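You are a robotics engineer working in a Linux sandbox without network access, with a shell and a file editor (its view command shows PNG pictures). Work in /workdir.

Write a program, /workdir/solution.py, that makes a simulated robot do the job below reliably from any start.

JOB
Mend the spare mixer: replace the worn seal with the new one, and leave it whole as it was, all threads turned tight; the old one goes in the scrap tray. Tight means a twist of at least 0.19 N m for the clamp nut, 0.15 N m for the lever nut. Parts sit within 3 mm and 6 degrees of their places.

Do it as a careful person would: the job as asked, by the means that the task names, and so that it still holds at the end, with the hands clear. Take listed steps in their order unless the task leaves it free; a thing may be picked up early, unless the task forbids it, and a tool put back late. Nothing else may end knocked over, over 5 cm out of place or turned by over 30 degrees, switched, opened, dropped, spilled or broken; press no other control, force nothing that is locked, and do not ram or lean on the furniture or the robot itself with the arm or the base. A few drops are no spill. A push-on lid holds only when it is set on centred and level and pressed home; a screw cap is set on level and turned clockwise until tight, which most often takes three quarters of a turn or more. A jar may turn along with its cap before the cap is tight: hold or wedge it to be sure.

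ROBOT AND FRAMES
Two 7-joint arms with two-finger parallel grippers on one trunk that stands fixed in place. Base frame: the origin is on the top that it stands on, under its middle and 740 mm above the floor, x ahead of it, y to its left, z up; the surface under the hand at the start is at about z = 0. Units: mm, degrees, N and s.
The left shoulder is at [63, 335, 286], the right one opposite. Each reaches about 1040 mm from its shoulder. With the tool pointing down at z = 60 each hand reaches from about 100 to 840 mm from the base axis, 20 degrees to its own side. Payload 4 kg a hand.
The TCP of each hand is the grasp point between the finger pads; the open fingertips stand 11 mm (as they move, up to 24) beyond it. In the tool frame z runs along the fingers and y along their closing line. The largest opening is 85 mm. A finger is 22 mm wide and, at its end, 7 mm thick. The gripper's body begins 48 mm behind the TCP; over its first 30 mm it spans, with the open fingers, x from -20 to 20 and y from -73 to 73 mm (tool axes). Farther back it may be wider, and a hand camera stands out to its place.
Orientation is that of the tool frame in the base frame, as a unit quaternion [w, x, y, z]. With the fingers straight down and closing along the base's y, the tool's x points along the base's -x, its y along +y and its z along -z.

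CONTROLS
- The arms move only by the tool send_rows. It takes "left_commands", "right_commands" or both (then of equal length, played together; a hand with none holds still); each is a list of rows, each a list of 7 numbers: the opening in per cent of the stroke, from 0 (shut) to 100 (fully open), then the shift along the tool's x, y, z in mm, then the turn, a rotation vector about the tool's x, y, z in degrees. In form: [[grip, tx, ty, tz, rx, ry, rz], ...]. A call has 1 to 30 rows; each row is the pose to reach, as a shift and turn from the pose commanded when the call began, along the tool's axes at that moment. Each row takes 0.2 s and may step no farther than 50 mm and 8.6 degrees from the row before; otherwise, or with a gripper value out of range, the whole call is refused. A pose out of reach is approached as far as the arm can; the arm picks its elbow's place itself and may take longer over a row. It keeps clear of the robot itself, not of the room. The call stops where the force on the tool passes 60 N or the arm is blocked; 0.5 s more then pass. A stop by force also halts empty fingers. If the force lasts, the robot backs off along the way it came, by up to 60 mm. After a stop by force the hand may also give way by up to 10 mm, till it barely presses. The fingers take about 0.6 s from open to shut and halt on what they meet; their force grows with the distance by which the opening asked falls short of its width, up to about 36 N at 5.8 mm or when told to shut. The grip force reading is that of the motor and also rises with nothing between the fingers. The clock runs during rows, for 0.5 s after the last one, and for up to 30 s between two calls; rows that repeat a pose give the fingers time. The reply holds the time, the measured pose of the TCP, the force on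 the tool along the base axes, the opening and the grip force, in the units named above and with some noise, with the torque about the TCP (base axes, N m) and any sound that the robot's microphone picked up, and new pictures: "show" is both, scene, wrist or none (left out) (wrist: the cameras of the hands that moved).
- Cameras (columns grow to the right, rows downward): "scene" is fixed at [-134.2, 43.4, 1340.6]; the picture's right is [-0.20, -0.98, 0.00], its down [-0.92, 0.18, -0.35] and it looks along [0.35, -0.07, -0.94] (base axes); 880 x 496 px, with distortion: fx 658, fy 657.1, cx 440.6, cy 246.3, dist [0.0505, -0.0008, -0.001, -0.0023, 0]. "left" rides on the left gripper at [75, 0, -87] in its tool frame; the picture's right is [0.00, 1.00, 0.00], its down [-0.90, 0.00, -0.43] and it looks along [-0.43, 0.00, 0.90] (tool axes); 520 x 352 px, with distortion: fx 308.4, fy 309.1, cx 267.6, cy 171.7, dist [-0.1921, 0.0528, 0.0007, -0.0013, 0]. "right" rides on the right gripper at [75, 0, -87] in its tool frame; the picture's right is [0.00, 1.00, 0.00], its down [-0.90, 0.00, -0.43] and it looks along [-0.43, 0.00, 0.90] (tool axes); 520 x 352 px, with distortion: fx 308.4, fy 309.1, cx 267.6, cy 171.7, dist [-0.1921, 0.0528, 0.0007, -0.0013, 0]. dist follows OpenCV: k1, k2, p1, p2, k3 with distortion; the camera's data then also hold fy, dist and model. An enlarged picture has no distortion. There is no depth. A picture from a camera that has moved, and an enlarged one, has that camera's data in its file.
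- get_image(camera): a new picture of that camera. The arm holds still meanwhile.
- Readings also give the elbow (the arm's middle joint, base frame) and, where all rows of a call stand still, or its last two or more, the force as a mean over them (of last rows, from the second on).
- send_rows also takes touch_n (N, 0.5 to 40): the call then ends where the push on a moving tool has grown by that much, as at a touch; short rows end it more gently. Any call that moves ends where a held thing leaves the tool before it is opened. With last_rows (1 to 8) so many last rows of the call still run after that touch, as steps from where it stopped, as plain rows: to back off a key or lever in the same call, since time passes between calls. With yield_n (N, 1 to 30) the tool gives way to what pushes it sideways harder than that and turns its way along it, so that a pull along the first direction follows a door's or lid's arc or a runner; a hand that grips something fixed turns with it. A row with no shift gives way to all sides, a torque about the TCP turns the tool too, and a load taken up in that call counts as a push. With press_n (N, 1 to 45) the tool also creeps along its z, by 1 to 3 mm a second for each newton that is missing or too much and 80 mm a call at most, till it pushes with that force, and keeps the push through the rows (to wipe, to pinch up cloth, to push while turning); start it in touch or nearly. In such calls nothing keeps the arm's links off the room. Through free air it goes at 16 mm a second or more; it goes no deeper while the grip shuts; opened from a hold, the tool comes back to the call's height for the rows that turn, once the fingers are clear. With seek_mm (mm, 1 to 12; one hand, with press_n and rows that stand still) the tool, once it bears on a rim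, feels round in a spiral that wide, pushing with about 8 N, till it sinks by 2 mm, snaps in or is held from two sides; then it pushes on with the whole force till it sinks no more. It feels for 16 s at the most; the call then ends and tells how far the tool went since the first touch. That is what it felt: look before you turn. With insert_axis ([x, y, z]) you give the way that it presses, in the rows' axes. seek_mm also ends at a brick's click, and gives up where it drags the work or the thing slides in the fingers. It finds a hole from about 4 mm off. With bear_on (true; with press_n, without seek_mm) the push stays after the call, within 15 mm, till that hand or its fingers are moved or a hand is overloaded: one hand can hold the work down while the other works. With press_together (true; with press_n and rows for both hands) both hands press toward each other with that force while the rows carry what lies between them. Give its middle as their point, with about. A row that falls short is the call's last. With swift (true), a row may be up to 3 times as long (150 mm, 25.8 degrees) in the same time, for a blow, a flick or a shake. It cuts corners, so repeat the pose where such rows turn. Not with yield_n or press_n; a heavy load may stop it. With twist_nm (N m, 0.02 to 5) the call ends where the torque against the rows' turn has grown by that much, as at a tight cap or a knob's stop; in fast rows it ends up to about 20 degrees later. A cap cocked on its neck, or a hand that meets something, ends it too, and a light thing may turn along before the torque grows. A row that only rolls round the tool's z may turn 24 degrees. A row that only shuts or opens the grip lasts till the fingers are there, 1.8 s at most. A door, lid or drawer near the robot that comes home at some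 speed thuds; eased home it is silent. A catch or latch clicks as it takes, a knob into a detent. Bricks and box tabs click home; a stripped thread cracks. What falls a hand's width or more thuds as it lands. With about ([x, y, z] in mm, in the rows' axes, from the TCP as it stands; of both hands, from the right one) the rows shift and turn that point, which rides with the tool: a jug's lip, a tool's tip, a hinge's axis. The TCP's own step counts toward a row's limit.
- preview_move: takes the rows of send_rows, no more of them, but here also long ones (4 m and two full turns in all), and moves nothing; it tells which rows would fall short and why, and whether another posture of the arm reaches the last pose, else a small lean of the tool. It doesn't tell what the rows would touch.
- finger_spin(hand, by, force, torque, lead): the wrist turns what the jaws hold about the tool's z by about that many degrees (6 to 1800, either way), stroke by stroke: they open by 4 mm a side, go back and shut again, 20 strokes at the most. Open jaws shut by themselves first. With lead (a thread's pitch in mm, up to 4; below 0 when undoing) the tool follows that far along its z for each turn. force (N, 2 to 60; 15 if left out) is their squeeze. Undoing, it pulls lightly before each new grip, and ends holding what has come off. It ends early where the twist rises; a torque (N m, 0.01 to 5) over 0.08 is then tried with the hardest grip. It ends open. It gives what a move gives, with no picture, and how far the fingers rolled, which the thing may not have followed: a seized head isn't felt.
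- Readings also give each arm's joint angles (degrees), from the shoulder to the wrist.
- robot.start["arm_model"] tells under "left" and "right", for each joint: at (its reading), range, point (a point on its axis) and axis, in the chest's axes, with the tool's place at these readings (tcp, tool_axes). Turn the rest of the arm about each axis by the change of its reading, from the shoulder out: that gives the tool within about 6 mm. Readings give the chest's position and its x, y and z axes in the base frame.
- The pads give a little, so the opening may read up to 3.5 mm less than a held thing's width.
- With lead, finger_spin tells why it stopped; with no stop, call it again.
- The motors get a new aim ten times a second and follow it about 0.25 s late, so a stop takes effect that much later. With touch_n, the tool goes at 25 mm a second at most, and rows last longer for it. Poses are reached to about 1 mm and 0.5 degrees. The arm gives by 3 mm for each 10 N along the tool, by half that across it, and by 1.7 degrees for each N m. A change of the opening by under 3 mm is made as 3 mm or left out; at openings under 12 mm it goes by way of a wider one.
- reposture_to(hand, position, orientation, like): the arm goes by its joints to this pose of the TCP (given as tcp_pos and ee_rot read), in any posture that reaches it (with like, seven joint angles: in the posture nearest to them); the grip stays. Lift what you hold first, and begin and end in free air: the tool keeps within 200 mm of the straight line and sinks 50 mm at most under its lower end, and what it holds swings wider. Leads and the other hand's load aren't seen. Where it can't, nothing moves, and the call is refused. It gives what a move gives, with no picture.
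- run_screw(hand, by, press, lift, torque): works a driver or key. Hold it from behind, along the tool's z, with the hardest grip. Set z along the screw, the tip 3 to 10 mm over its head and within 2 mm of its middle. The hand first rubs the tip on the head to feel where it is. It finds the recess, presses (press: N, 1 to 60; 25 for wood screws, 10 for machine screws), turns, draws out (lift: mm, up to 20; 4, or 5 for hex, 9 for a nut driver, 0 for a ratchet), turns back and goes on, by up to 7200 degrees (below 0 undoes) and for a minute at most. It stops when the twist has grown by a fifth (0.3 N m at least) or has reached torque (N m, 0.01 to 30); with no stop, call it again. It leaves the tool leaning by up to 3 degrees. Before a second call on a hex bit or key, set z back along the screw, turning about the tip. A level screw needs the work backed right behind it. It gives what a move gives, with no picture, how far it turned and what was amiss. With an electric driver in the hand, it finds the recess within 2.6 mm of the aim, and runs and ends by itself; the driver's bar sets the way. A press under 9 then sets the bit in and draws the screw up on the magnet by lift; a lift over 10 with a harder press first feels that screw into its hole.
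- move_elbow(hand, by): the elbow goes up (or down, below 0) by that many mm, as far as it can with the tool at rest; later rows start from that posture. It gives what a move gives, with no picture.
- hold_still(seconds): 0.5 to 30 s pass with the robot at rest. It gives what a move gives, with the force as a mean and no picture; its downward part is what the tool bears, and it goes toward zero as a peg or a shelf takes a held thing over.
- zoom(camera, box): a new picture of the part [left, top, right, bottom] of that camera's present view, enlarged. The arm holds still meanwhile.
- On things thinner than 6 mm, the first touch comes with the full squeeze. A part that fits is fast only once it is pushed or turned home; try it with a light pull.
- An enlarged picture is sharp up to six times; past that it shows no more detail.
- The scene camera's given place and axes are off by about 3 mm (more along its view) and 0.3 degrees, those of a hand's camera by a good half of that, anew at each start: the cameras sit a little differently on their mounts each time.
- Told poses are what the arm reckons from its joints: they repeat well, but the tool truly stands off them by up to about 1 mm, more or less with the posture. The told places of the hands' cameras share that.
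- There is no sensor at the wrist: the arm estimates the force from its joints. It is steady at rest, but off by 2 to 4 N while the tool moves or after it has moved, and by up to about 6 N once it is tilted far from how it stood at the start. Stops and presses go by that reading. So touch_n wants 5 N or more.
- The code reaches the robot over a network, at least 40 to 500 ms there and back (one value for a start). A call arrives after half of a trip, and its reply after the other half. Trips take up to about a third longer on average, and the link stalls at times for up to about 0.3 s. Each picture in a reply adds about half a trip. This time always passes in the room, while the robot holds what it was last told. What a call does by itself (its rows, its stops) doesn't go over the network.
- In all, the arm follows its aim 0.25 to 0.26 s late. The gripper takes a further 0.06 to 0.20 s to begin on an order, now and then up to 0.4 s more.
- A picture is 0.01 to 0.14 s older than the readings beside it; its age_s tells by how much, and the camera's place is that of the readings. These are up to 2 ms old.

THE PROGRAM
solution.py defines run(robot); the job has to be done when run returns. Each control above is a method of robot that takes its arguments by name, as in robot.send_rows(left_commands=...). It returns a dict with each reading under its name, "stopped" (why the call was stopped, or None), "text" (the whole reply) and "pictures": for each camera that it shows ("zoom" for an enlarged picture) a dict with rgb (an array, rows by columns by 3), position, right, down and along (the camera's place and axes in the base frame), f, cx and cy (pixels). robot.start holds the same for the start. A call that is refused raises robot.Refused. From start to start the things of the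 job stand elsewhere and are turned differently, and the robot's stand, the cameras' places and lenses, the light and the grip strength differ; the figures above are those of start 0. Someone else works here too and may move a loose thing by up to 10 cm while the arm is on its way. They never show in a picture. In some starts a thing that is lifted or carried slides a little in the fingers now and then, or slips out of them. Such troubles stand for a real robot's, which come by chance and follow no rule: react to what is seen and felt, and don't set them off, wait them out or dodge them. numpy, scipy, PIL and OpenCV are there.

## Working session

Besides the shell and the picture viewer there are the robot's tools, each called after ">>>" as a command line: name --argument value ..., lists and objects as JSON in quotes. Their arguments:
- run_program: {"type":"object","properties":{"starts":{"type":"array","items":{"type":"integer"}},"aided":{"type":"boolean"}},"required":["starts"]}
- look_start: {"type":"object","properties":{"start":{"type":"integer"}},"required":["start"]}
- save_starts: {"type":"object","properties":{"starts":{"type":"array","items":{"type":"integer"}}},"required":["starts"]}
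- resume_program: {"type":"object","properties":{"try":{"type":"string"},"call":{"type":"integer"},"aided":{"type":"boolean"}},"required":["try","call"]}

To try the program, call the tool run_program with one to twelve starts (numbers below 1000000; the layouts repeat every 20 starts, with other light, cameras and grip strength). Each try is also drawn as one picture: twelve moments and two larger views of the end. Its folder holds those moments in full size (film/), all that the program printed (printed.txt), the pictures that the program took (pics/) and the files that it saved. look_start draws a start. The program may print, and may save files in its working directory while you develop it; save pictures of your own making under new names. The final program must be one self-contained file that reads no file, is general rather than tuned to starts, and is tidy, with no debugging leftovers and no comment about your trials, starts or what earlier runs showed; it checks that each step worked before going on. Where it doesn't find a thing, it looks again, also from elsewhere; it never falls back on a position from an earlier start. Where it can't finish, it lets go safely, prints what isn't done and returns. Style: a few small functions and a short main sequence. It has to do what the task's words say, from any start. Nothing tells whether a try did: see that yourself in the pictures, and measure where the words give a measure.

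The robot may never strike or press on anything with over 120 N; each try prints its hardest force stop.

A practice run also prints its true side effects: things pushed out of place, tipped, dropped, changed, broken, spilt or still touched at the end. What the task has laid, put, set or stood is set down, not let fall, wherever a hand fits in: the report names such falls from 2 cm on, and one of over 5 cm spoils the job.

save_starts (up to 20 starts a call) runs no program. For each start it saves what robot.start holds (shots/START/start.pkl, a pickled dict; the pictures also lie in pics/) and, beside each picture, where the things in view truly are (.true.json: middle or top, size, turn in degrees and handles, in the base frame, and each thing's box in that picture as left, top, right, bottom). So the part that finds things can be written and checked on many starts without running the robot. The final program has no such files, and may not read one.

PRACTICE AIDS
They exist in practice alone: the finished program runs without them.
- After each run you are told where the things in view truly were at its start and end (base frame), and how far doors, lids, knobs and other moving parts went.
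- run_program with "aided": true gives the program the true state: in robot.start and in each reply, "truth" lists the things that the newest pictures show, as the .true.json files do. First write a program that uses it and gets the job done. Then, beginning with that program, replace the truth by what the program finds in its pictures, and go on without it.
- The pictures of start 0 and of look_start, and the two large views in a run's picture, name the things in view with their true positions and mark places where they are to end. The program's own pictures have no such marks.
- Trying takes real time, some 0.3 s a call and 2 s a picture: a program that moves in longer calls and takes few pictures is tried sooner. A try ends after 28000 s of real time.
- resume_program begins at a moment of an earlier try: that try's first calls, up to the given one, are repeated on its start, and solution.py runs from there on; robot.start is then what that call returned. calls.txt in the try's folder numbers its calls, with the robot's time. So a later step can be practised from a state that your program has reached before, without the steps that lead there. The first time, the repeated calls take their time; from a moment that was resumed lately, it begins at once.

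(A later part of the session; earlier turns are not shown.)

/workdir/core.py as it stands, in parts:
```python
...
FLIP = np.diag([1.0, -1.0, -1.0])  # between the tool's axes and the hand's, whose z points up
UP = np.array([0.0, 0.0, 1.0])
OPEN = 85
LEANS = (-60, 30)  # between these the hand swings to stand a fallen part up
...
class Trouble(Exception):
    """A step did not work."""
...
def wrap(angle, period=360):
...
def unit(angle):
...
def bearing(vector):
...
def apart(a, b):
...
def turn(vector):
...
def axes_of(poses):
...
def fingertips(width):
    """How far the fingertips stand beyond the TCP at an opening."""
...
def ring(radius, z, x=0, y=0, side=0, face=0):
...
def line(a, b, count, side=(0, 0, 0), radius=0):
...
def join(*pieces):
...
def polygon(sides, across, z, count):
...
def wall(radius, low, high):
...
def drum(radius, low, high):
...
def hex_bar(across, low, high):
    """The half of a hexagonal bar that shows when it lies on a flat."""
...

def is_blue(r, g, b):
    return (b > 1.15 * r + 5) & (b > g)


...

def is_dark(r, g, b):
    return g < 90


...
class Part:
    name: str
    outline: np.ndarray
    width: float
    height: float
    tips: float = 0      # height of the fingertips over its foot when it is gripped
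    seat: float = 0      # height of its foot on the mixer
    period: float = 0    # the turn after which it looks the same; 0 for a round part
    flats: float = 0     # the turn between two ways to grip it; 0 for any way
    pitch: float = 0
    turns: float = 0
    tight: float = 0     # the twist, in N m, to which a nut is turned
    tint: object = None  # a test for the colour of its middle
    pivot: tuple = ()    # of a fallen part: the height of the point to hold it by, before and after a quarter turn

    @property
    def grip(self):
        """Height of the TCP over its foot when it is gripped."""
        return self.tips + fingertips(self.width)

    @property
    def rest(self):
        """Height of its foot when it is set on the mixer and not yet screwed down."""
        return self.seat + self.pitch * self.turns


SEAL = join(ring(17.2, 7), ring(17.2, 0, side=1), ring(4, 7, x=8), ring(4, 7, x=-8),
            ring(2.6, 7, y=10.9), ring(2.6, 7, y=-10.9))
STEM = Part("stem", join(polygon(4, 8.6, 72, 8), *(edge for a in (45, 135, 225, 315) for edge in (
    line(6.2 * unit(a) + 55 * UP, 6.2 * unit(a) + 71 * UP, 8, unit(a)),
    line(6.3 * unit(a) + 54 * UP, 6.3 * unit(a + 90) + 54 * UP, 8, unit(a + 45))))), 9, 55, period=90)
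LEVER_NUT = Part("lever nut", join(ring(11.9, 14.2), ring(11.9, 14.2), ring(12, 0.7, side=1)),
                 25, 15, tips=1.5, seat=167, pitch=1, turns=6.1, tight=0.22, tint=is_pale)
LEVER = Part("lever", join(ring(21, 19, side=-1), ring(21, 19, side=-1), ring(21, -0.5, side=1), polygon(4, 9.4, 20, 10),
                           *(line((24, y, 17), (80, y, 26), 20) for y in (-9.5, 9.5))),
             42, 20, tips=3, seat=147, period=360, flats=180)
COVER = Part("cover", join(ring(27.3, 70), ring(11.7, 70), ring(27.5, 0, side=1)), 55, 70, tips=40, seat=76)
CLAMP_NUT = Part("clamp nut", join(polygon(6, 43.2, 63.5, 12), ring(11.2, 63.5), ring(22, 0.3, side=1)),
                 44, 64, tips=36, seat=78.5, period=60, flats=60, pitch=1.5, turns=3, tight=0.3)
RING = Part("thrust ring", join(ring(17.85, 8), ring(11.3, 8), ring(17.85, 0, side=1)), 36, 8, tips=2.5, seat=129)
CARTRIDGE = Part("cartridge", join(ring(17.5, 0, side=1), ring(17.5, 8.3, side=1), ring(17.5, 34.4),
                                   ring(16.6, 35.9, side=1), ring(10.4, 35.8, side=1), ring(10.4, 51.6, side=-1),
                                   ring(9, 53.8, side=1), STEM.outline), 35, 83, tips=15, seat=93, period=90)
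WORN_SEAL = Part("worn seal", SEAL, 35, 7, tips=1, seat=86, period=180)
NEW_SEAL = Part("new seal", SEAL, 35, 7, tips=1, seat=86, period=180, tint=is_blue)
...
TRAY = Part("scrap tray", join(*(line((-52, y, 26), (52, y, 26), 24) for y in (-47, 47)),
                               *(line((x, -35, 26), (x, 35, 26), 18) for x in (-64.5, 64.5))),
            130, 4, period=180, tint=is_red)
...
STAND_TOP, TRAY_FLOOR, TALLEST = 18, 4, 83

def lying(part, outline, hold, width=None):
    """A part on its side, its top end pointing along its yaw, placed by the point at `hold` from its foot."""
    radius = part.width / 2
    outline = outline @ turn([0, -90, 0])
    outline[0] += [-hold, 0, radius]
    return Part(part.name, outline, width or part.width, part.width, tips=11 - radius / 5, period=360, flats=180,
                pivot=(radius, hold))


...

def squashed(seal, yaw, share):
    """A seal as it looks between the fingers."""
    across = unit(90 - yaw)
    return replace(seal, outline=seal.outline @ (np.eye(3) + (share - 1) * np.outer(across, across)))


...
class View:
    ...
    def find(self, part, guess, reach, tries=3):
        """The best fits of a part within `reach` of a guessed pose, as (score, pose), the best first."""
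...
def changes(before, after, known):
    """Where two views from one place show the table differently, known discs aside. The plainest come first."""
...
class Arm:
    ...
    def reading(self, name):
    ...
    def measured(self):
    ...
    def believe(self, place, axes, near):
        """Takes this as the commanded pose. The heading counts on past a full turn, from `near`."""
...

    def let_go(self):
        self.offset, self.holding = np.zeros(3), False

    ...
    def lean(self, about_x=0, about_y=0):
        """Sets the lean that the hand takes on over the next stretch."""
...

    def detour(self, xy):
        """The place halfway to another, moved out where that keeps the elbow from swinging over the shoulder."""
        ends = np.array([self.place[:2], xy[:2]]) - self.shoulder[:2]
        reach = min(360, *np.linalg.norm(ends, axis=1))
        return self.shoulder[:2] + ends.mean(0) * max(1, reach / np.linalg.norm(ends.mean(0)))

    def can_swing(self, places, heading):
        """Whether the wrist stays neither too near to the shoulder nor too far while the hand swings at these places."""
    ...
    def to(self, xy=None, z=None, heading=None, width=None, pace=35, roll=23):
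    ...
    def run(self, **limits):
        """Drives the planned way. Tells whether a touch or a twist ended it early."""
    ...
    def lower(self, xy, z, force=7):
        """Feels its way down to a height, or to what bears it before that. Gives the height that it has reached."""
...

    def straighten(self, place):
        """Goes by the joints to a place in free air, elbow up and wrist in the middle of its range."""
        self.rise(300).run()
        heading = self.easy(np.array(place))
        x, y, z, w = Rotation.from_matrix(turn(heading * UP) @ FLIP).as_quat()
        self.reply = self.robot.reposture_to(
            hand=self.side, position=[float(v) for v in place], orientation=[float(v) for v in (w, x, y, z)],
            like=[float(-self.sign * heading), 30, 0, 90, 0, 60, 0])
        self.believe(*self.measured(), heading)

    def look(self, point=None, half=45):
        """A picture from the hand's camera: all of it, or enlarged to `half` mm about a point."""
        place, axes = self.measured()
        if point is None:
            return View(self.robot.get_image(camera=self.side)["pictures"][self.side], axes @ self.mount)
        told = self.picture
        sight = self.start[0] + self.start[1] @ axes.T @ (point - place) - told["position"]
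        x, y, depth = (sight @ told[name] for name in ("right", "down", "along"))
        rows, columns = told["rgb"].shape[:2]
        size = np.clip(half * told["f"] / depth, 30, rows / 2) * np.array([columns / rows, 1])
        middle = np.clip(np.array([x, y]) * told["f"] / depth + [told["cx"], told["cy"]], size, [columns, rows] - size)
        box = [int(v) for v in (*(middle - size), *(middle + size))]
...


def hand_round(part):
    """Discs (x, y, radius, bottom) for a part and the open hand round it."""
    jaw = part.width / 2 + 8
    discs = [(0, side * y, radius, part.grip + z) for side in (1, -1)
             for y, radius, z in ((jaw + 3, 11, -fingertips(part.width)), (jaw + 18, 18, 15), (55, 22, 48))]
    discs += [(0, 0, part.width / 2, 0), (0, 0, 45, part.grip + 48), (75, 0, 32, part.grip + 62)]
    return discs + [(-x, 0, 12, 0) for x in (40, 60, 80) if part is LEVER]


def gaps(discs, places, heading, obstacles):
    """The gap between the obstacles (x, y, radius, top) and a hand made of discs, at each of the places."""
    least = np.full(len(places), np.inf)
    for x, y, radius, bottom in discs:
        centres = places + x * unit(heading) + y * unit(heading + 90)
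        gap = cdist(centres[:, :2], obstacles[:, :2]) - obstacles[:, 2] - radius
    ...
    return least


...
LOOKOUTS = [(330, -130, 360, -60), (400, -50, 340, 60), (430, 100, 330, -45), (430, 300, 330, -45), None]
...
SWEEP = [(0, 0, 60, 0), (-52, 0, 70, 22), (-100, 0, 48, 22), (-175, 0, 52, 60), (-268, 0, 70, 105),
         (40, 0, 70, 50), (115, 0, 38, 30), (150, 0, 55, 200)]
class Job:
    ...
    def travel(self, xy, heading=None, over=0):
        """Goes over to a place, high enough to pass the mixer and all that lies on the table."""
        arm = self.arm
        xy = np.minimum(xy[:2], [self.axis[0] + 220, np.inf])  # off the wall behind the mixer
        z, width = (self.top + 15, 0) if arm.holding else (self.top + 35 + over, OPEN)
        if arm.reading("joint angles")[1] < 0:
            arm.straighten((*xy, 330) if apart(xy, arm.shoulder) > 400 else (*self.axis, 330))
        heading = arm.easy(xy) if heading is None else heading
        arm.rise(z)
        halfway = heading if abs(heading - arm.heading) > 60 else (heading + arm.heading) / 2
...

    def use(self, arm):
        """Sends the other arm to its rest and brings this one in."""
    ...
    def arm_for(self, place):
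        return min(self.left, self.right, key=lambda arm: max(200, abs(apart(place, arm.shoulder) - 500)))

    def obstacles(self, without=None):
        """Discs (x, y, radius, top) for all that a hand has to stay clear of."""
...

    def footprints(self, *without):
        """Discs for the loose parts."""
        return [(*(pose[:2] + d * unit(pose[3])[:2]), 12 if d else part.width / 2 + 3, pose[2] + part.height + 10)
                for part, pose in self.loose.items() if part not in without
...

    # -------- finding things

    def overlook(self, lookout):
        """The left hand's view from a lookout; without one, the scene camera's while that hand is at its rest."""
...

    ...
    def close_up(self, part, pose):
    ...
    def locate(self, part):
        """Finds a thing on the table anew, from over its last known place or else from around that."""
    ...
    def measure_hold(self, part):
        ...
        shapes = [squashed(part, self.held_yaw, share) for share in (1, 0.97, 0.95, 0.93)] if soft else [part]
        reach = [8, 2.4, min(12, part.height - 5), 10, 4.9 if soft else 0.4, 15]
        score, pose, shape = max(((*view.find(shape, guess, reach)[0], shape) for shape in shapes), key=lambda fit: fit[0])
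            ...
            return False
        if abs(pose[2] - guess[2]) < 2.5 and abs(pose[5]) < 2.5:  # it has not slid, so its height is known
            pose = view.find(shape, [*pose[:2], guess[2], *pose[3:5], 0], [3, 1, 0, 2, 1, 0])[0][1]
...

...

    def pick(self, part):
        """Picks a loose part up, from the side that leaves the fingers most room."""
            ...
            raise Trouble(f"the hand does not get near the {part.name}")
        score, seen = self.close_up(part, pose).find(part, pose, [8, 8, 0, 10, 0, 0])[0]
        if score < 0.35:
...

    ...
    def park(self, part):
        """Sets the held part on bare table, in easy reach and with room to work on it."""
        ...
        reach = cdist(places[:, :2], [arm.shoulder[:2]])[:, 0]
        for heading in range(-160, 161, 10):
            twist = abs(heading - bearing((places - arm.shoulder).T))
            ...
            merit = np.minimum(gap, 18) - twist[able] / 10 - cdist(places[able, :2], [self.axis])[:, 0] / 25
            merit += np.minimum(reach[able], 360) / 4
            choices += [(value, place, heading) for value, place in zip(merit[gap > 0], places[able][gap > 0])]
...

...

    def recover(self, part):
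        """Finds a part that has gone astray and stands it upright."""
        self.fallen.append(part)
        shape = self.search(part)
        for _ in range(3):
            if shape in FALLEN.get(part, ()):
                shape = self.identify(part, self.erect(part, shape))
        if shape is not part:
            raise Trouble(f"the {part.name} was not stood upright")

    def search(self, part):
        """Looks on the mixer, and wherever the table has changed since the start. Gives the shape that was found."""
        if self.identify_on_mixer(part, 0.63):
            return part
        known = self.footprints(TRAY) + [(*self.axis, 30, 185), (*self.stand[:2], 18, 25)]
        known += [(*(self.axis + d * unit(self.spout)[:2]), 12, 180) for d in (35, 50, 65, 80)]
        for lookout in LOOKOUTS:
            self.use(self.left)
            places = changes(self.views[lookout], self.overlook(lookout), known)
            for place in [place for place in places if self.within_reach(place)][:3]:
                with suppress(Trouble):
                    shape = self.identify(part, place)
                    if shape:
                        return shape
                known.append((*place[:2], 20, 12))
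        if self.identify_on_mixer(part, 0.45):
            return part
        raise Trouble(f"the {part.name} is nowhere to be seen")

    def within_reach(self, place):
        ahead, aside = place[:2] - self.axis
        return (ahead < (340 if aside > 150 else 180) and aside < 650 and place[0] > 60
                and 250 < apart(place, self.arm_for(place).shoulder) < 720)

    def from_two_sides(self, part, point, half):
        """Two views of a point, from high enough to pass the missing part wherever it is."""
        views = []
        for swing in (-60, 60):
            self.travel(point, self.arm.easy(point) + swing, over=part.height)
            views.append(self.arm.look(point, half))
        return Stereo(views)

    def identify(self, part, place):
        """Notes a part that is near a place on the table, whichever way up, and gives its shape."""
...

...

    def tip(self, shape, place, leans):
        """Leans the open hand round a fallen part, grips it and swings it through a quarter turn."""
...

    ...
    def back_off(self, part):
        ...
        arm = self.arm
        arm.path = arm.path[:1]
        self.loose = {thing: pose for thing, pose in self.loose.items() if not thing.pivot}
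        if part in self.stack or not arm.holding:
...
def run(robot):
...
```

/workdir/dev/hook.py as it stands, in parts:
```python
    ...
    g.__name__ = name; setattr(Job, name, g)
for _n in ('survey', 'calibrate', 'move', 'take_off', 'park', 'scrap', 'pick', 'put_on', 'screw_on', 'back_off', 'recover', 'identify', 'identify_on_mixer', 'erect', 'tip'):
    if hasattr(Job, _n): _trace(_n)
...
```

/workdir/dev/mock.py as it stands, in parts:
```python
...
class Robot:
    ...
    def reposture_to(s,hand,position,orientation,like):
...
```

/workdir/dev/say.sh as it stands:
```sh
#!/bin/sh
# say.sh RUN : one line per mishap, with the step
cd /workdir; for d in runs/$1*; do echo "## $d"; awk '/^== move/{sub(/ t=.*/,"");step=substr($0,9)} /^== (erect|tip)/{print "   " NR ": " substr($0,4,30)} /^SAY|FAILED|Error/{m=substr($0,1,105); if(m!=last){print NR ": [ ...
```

```bash
cd /workdir && python3 - <<'E'
s=open('core.py').read()
def sub(a,b,new,incl=False):
    global s
    i=s.index(a); j=s.index(b,i)
    s=s[:i]+new+s[j:]
def rep(a,b):
    global s
    assert s.count(a)==1,(a,s.count(a))
    s=s.replace(a,b)

rep('''def is_dark(r, g, b):
    return g < 90
''','''def is_dark(r, g, b):
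    return (g < 90) & ~is_blue(r, g, b)
''')
rep('''before and after a quarter turn
''','''before and after a quarter turn
    ends: tuple = ()     # of a lying part: the length between two faces to grip it by, and the fingertips' height then
''')
rep('WORN_SEAL = Part("worn seal", SEAL, 35, 7, tips=1, seat=86, period=180)','WORN_SEAL = Part("worn seal", SEAL, 35, 7, tips=1, seat=86, period=180, tint=is_dark)')
sub('def lying(part','def squashed(','''def lying(part, outline, hold, width=None, roll=0, **more):
    """A part on its side, its top end pointing along its yaw, placed by the point at `hold` from its foot."""
    radius = part.width / 2
    outline = outline @ turn(roll * UP) @ turn([0, -90, 0])
    outline[0] += [-hold, 0, radius]
    return Part(part.name, outline, width or part.width, part.width, tips=11 - radius / 5, period=360, flats=180,
                pivot=(radius, hold), **more)


def inverted(part, outline, hold, tint=None):
    """A part that stands on its head, with its outline as it then is."""
    radius = part.width / 2
    return Part(part.name, outline, part.width, part.height, tips=hold + 11 - 1.2 * radius, period=part.period,
                flats=part.flats, tint=tint, pivot=(hold, radius))


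FALLEN = {
    LEVER_NUT: [lying(LEVER_NUT, drum(12.3, 0.3, 14.7), 12.5, ends=(15, 8)),
                inverted(LEVER_NUT, join(drum(12, 0.7, 14.5), ring(3, 15)), 12.5, is_dark)],
    LEVER: [*(lying(LEVER, join(drum(21, 0, 19.5), handle(14, 23), handle(19, 28)), 10, roll=r) for r in (82, -82)),
            inverted(LEVER, join(drum(21, 1, 21), polygon(4, 9.4, 21, 10), handle(9, 5)), 17)],
    COVER: [lying(COVER, drum(27.5, 0, 70), 42, ends=(70, 30)),
            inverted(COVER, join(drum(27.4, 0, 70), ring(25.5, 70), ring(11.7, 3, side=-1)), 42)],
    CLAMP_NUT: [lying(CLAMP_NUT, join(wall(22, 0, 18), ring(22, 0, side=1, face=-1), hex_bar(43, 18, 63.5)), 38, 48,
                      ends=(64, 29)),
                inverted(CLAMP_NUT, join(ring(22, 64), ring(20.2, 64), ring(11.2, 7, side=-1), polygon(6, 44, 46, 6)),
                         38)],
    RING: [lying(RING, join(drum(17.85, 0, 8), ring(11.3, 0, face=-1), ring(11.3, 8, face=1)), 4)],
    CARTRIDGE: [lying(CARTRIDGE, join(drum(17.5, 0, 35), ring(17.5, 8.3, side=1), drum(10.4, 36, 53), wall(5, 54, 72)),
                      24, ends=(36, 29))],
    WORN_SEAL: [lying(WORN_SEAL, drum(17.3, 0, 7), 3.5, tint=is_dark)],
    NEW_SEAL: [lying(NEW_SEAL, drum(17.3, 0, 7), 3.5, tint=is_blue)],
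}


def by_the_ends(shape, pose):
    """The same lying part and its pose, told for a grip on its two ends."""
    length, tips = shape.ends
    along = length / 2 - shape.pivot[1]
    outline = shape.outline @ turn(90 * UP)
    outline[0] += [0, along, 0]
    return replace(shape, outline=outline, width=length, tips=tips), pose + [*(along * unit(pose[3])), 90, 0, 0]


''')
rep('''def is_blue(''','''def handle(root, tip):
    """The two long edges of the lever's handle, at these heights."""
    return join(*(line((24, y, root), (80, y, tip), 20) for y in (-9.5, 9.5)))


def is_blue(''')
rep('''polygon(4, 9.4, 20, 10),
                           *(line((24, y, 17), (80, y, 26), 20) for y in (-9.5, 9.5))),
             42, 20,''','''polygon(4, 9.4, 20, 10),
                           handle(17, 26)), 42, 20,''')

# ---- arm
rep('''    def let_go(self):''','''    def halt(self):
        """Drops what is planned, and keeps the lean that the hand has."""
        self.path = self.path[:1]
        self.level = self.path[0][3]

    def let_go(self):''')
rep('''    def detour(self, xy):''','''    def nearest(self, xy, z):
        """The place next to a given one that the arm reaches at this height."""
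        out, limit = xy[:2] - self.shoulder[:2], np.sqrt(720 ** 2 - (z + 310 - self.shoulder[2]) ** 2)
        return self.shoulder[:2] + out * min(1, limit / np.linalg.norm(out))

    def detour(self, xy):''')
sub('    def straighten(self, place):','    def look(self','''    @property
    def tangled(self):
        """Whether the elbow has swung over the shoulder or the wrist is bent the other way."""
        joints = self.reading("joint angles")
        return joints[1] < 0 or joints[5] < 10

    def straighten(self, place):
        """Goes by the joints to a place in free air, elbow up and wrist in the middle of its range."""
        if self.place[2] < 297:
            self.to(self.nearest(self.place, 300), 300, pace=20).run()
        heading = self.easy(np.array(place))
        x, y, z, w = Rotation.from_matrix(turn(heading * UP) @ FLIP).as_quat()
        try:
            self.reply = self.robot.reposture_to(
                hand=self.side, position=[float(v) for v in place], orientation=[float(v) for v in (w, x, y, z)],
                like=[float(-self.sign * heading), 30, 0, 90, 0, 60, 0])
            self.believe(*self.measured(), heading)
        except self.robot.Refused:
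            self.to(self.detour(place), place[2]).to(place, heading=heading).run()
        if not self.holding:
            self.lean()

''')
sub('def hand_round(part):','def gaps(','''def hand_round(part):
    """Discs (x, y, radius, bottom) for the open hand round a part."""
    jaw = part.width / 2 + 8
    discs = [(0, side * y, radius, part.grip + z) for side in (1, -1)
             for y, radius, z in ((jaw + 3, 11, -fingertips(part.width)), (jaw + 18, 18, 15), (55, 22, 48))]
    return discs + [(0, 0, 45, part.grip + 48), (75, 0, 32, part.grip + 62)]


def footprint(part):
    """Discs (distance along its yaw, radius) for an upright part."""
    return [(0, part.width / 2 + 3)] + [(d, 12) for d in (30, 45, 60, 80) if part is LEVER]


''')
sub('''        return [(*(pose[:2] + d * unit(pose[3])[:2]), 12 if d''','''    # -------- finding things''','''        return [(*(pose[:2] + d * unit(pose[3])[:2]), radius, pose[2] + part.height + 10)
                for part, pose in self.loose.items() if part not in without for d, radius in footprint(part)]

''')
sub('''        xy = np.minimum(xy[:2], [self.axis[0] + 220''','''        heading = arm.easy(xy) if''','''        z, width = (self.top + 15, 0) if arm.holding else (self.top + 35 + over, OPEN)
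        xy = arm.nearest(np.minimum(xy[:2], [self.axis[0] + 220, np.inf]), z)  # short of the wall behind the mixer
        if arm.tangled:
            arm.straighten((*xy, 330) if 400 < apart(xy, arm.shoulder) < 600 else (*self.axis, 330))
''')
rep("max(200, abs(apart(place, arm.shoulder) - 500))","max(225, abs(apart(place, arm.shoulder) - 475))")

# ---- measure_hold
sub('''        reach = [8, 2.4, min(12''','''        if abs(pose[2] - guess[2]) < 2.5''','''        for slide in (12, 26):
            reach = [0.7 * slide, 2.4, min(slide, part.height - 5), 10, 4.9 if soft else 0.4, slide + 3]
            fits = [(*view.find(shape, guess, reach)[0], shape) for shape in shapes]
            score, pose, shape = max(fits, key=lambda fit: fit[0])
            if score > 0.45:
                break
        if score < 0.35:
            return False
''')

# ---- pick
sub('''    def pick(self, part):''','''        score, seen = self.close_up(part, pose)''','''    def best_way(self, part, pose, obstacles):
        """The heading from which to grip a loose part, and the room that the hand then has."""
        easy, axis = self.arm.easy(pose), axes_of(pose)[:, 2]
        ways = easy + wrap(pose[3] + 180 + np.arange(0, 360, 360 if part is LEVER else part.flats or 15) - easy)
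        room = np.array([gaps(hand_round(part), pose[None, :3], way, obstacles)[0] for way in ways])
        slant = np.array([abs(axis @ unit(way + 90)) for way in ways])  # of the line between the fingers
        best = np.argmax(np.minimum(room, 20) - abs(ways - easy) / 15 - 80 * slant)
        return ways[best], room[best]

    def pick(self, part):
        """Picks a loose part up, from the side that leaves the fingers most room."""
        self.use(self.arm_for(self.loose[part]))
        arm, pose = self.arm, self.locate(part)
        heading, room = self.best_way(part, pose, self.obstacles(without=part))
        self.travel(pose, heading)
        hover = pose[2] + max(part.height + 40, part.grip + 30)
        arm.to(pose, hover if room > 5 else max(hover, TALLEST + 35), width=part.width + 14).run()
        if room <= 5 and arm.lower(pose, hover) > hover + 5:
            self.clutter.append((*arm.place[:2], 0, arm.place[2]))
            raise Trouble(f"the hand does not get near the {part.name}")
''')
rep('''            self.clutter.append((*arm.place[:2], 0, arm.place[2]))
''','')
sub('''        for heading in range(-160, 161, 10):''','''            merit += np.minimum(reach''','''        discs = SWEEP if part.pivot else hand_round(part) + [(-d, 0, radius, 0) for d, radius in footprint(part)]
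        for heading in range(-160, 161, 10):
            twist = abs(heading - bearing((places - arm.shoulder).T))
            able = (twist < 100) & (arm.can_swing(places, heading) if part.pivot else abs(reach - 475) < 145)
            if part.pivot:  # a swing across the arm keeps the wrist bent
                twist = 3 * abs(twist - 65)
            gap = gaps(discs, places[able], heading, obstacles)
            merit = np.minimum(gap, 22) - twist[able] / 10 - cdist(places[able, :2], [self.axis])[:, 0] / 25
''')

# ---- after a fall
sub('''    def recover(self, part):''','''    def within_reach(''','''    def recover(self, part):
        """Finds a part that has gone astray and stands it upright."""
        self.fallen.append(part)
        shape, pose = self.search(part, self.arm.place, on_mixer=True)
        for _ in range(5):
            if shape is not part:
                shape, pose = self.search(part, self.erect(part, shape, pose))
        if shape is not part:
            raise Trouble(f"the {part.name} was not stood upright")
        if pose is None:
            self.stack.append(part)
        else:
            self.loose[part] = pose

    def search(self, part, place, on_mixer=False):
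        """The shape and pose of the first sure sighting of a part, or else of the best. In its seat, it has no pose."""
        best = self.sight_on_mixer(part) if on_mixer else (0, None, None)
        for place in filter(self.within_reach, self.hideouts(place)) if best[0] < 0.62 else ():
            with suppress(Trouble):
                best = max(best, self.sight_on_table(part, place), key=lambda sighting: sighting[0])
            if best[0] > 0.62:
                break
        if best[0] < 0.45:
            raise Trouble(f"the {part.name} is nowhere to be seen")
        return best[1:]

    def hideouts(self, place):
        """Where a part may be: near a given place, wherever the table has changed since the start, or on another part."""
        yield place * [1, 1, 0]
        known = self.footprints(TRAY) + [(*self.axis, 30, 185), (*self.stand[:2], 18, 25)]
        known += [(*(self.axis + d * unit(self.spout)[:2]), 12, 180) for d in (35, 50, 65, 80)]
        for lookout in LOOKOUTS:
            self.use(self.left)
            places = changes(self.views[lookout], self.overlook(lookout), known)
            for place in list(filter(self.within_reach, places))[:3]:
                yield place
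                known.append((*place[:2], 20, 12))
        yield from (pose[:3] for pose in (self.stand, *self.loose.values()))

''')
rep('''        return (ahead < (340 if aside > 150 else 180) and aside < 650 and place[0] > 60
                and 250 < apart(place, self.arm_for(place).shoulder) < 720)''','''        near, far = sorted(apart(place, arm.shoulder) for arm in (self.left, self.right))
        return (ahead < (340 if aside > 150 else 180) and aside < 650 and place[0] > 60
                and 150 < near < 720 and (near > 245 or far < 720))''')
sub('''    def identify(self, part, place):''','''    def tip(self''','''    def sight_on_table(self, part, place):
        """The best (score, shape, pose) for a part near a place, whichever way up: on the table, or else on a thing."""
        self.use(self.arm_for(place))
        reach, best = 65 if part is LEVER else 45, (0, None, None)
        view = self.from_two_sides(part, place + 15 * UP, reach + 45)
        others = self.footprints(TRAY) + [(*self.axis, 30, np.inf)]
        for z, rise, fallen in ((2, 2.9, FALLEN[part]), (16, 12, FALLEN[part]), (52, 24, [])):
            for shape in (part, *fallen):
                for score, pose in view.find(shape, [*place[:2], z, 0, 0, 0], [reach, reach, rise, 180, 3, 3]):
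                    if score > best[0] and all(apart(pose, xy) > 15 or pose[2] > top - 14 for *xy, _, top in others):
                        best = (score, shape, pose * [1, 1, 1, 1, 0, 0])
            if best[0] > 0.7:
                return best
        if best[1] is part:
            score, leaning = view.find(part, best[2], [12, 12, 12, 20, 40, 40], tries=8)[0]
            if score > best[0] + 0.08:
                return score, part, leaning
        return best

    def sight_on_mixer(self, part):
        """The best (score, shape, pose) for a part that has dropped onto the mixer, into its seat or askew."""
        low, high = part.seat - 1, self.stack[-1].seat + self.stack[-1].height + 10
        view = self.from_two_sides(part, np.array([*self.axis, (low + high + part.height) / 2]), 30 + 0.6 * part.height)
        fit, seated = view.find(part, [*self.axis, part.rest, self.spout, 0, 0], [2, 2, 2, 180, 3, 3])[0]
        score, askew = view.find(part, [*self.axis, (low + high) / 2, 0, 0, 0],
                                 [25, 25, (high - low) / 2, 180, 35, 35], tries=12)[0]
        if fit > score - 0.03 and (part is not LEVER or abs(wrap(seated[3] - self.spout)) < 20):
            return fit, part, None
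        return score, part, askew

    def erect(self, part, shape, pose):
        """Brings a fallen part a step nearer to standing upright. Gives the place where it then is."""
        if shape.height > 2 * part.height:
            return self.topple(shape, pose)
        grips = [(shape, pose)] + ([by_the_ends(shape, pose)] if shape.ends else [])
        held, pose = max(grips, key=lambda grip: min(3, self.best_way(*grip, self.obstacles())[1]))
        self.loose[held] = pose
        self.pick(held)
        self.park(held)
        place = self.loose.pop(held)[:3]
        if held is shape:
            self.tip(shape, place, LEANS if abs(self.held_yaw) > 90 else LEANS[::-1])
        return place

    def topple(self, shape, pose):
        """Pushes a flat part that stands on its edge over, onto its foot."""
        self.use(self.arm_for(pose))
        arm, way, easy = self.arm, unit(pose[3]), self.arm.easy(pose)
        self.travel(pose[:3] + 28 * way, easy + wrap(pose[3] - easy, 180))
        arm.to(pose[:3] + 28 * way, TALLEST + 35, width=0).run()
        arm.lower(None, pose[2] + 0.75 * shape.height + fingertips(0))
        arm.to(pose[:3] - 8 * way, pace=5).run(touch_n=10)
        return pose[:3] - 25 * way

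''')
s=s.replace('''        arm.path = arm.path[:1]
''','''        arm.halt()
''')
open('core.py','w').write(s)
E
sed -i "s/'identify', 'identify_on_mixer', 'erect', 'tip')/'sight_on_table', 'sight_on_mixer', 'erect', 'tip', 'topple')/" dev/hook.py
sed -i 's/== (erect|tip)/== (erect|tip|topple)/' dev/say.sh
python3 -c "import core"; sed -n 30,80p dev/mock.py
```

```text
        return s.reply(text='heard: snap' if ctx('press_home') else '')
    def reposture_to(s,hand,position,orientation,like):
        s.p[hand]=np.array(position);s.R[hand]=R.from_quat(np.roll(orientation,-1));s.t+=5;return s.reply()
    def finger_spin(s,**k): return s.reply('torque asked')
    def get_image(s,camera): return s.reply(pictures={camera:start['pictures'][camera]})
    def zoom(s,camera,box): return s.reply(pictures={'zoom':start['pictures'][camera]})
def find(self,part,guess,reach,tries=3):
    pose=np.array(guess,float);sc=0.8
    if ctx('survey') and reach[0]>100: pose[:2]={'mixer':(279,-120),'new seal':(215,46),'scrap tray':(349,111)}[part.name]
    if ctx('survey') and part.name=='lever': pose[3]=180
    if ctx('identify'): sc=rng.uniform(0.3,0.9)*(0.5 if part.pivot and not ctx('search') else 1);pose[3]=rng.uniform(-180,180)
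    if ctx('identify_on_mixer'): sc=rng.uniform(0.5,0.9);pose[4:]=rng.uniform(-1,1,2)*reach[4]
    if ctx('measure_hold') and reach[5]: pose[4:]=rng.normal(0,[0.2,2])
    return [(sc,pose)]
G['_find' if '_find' in G else 'x']=find
if '_find' not in G or G['_find'] is not find or 'x' in G: G['View'].find=find
G['_changes' if '_changes' in G else 'changes']=lambda *a:[np.array([rng.uniform(150,400),rng.uniform(-100,300),0])][:rng.integers(0,4)]
sys.path[:0]=['/workdir/dev'];from st import state
j=state('022_start100',1);G['bare_table']=lambda v:(j['bare'],np.array(j['clutter']))
if '_SCALE' in G: G['_S']['rng']=rng
G['run'](Robot())
```

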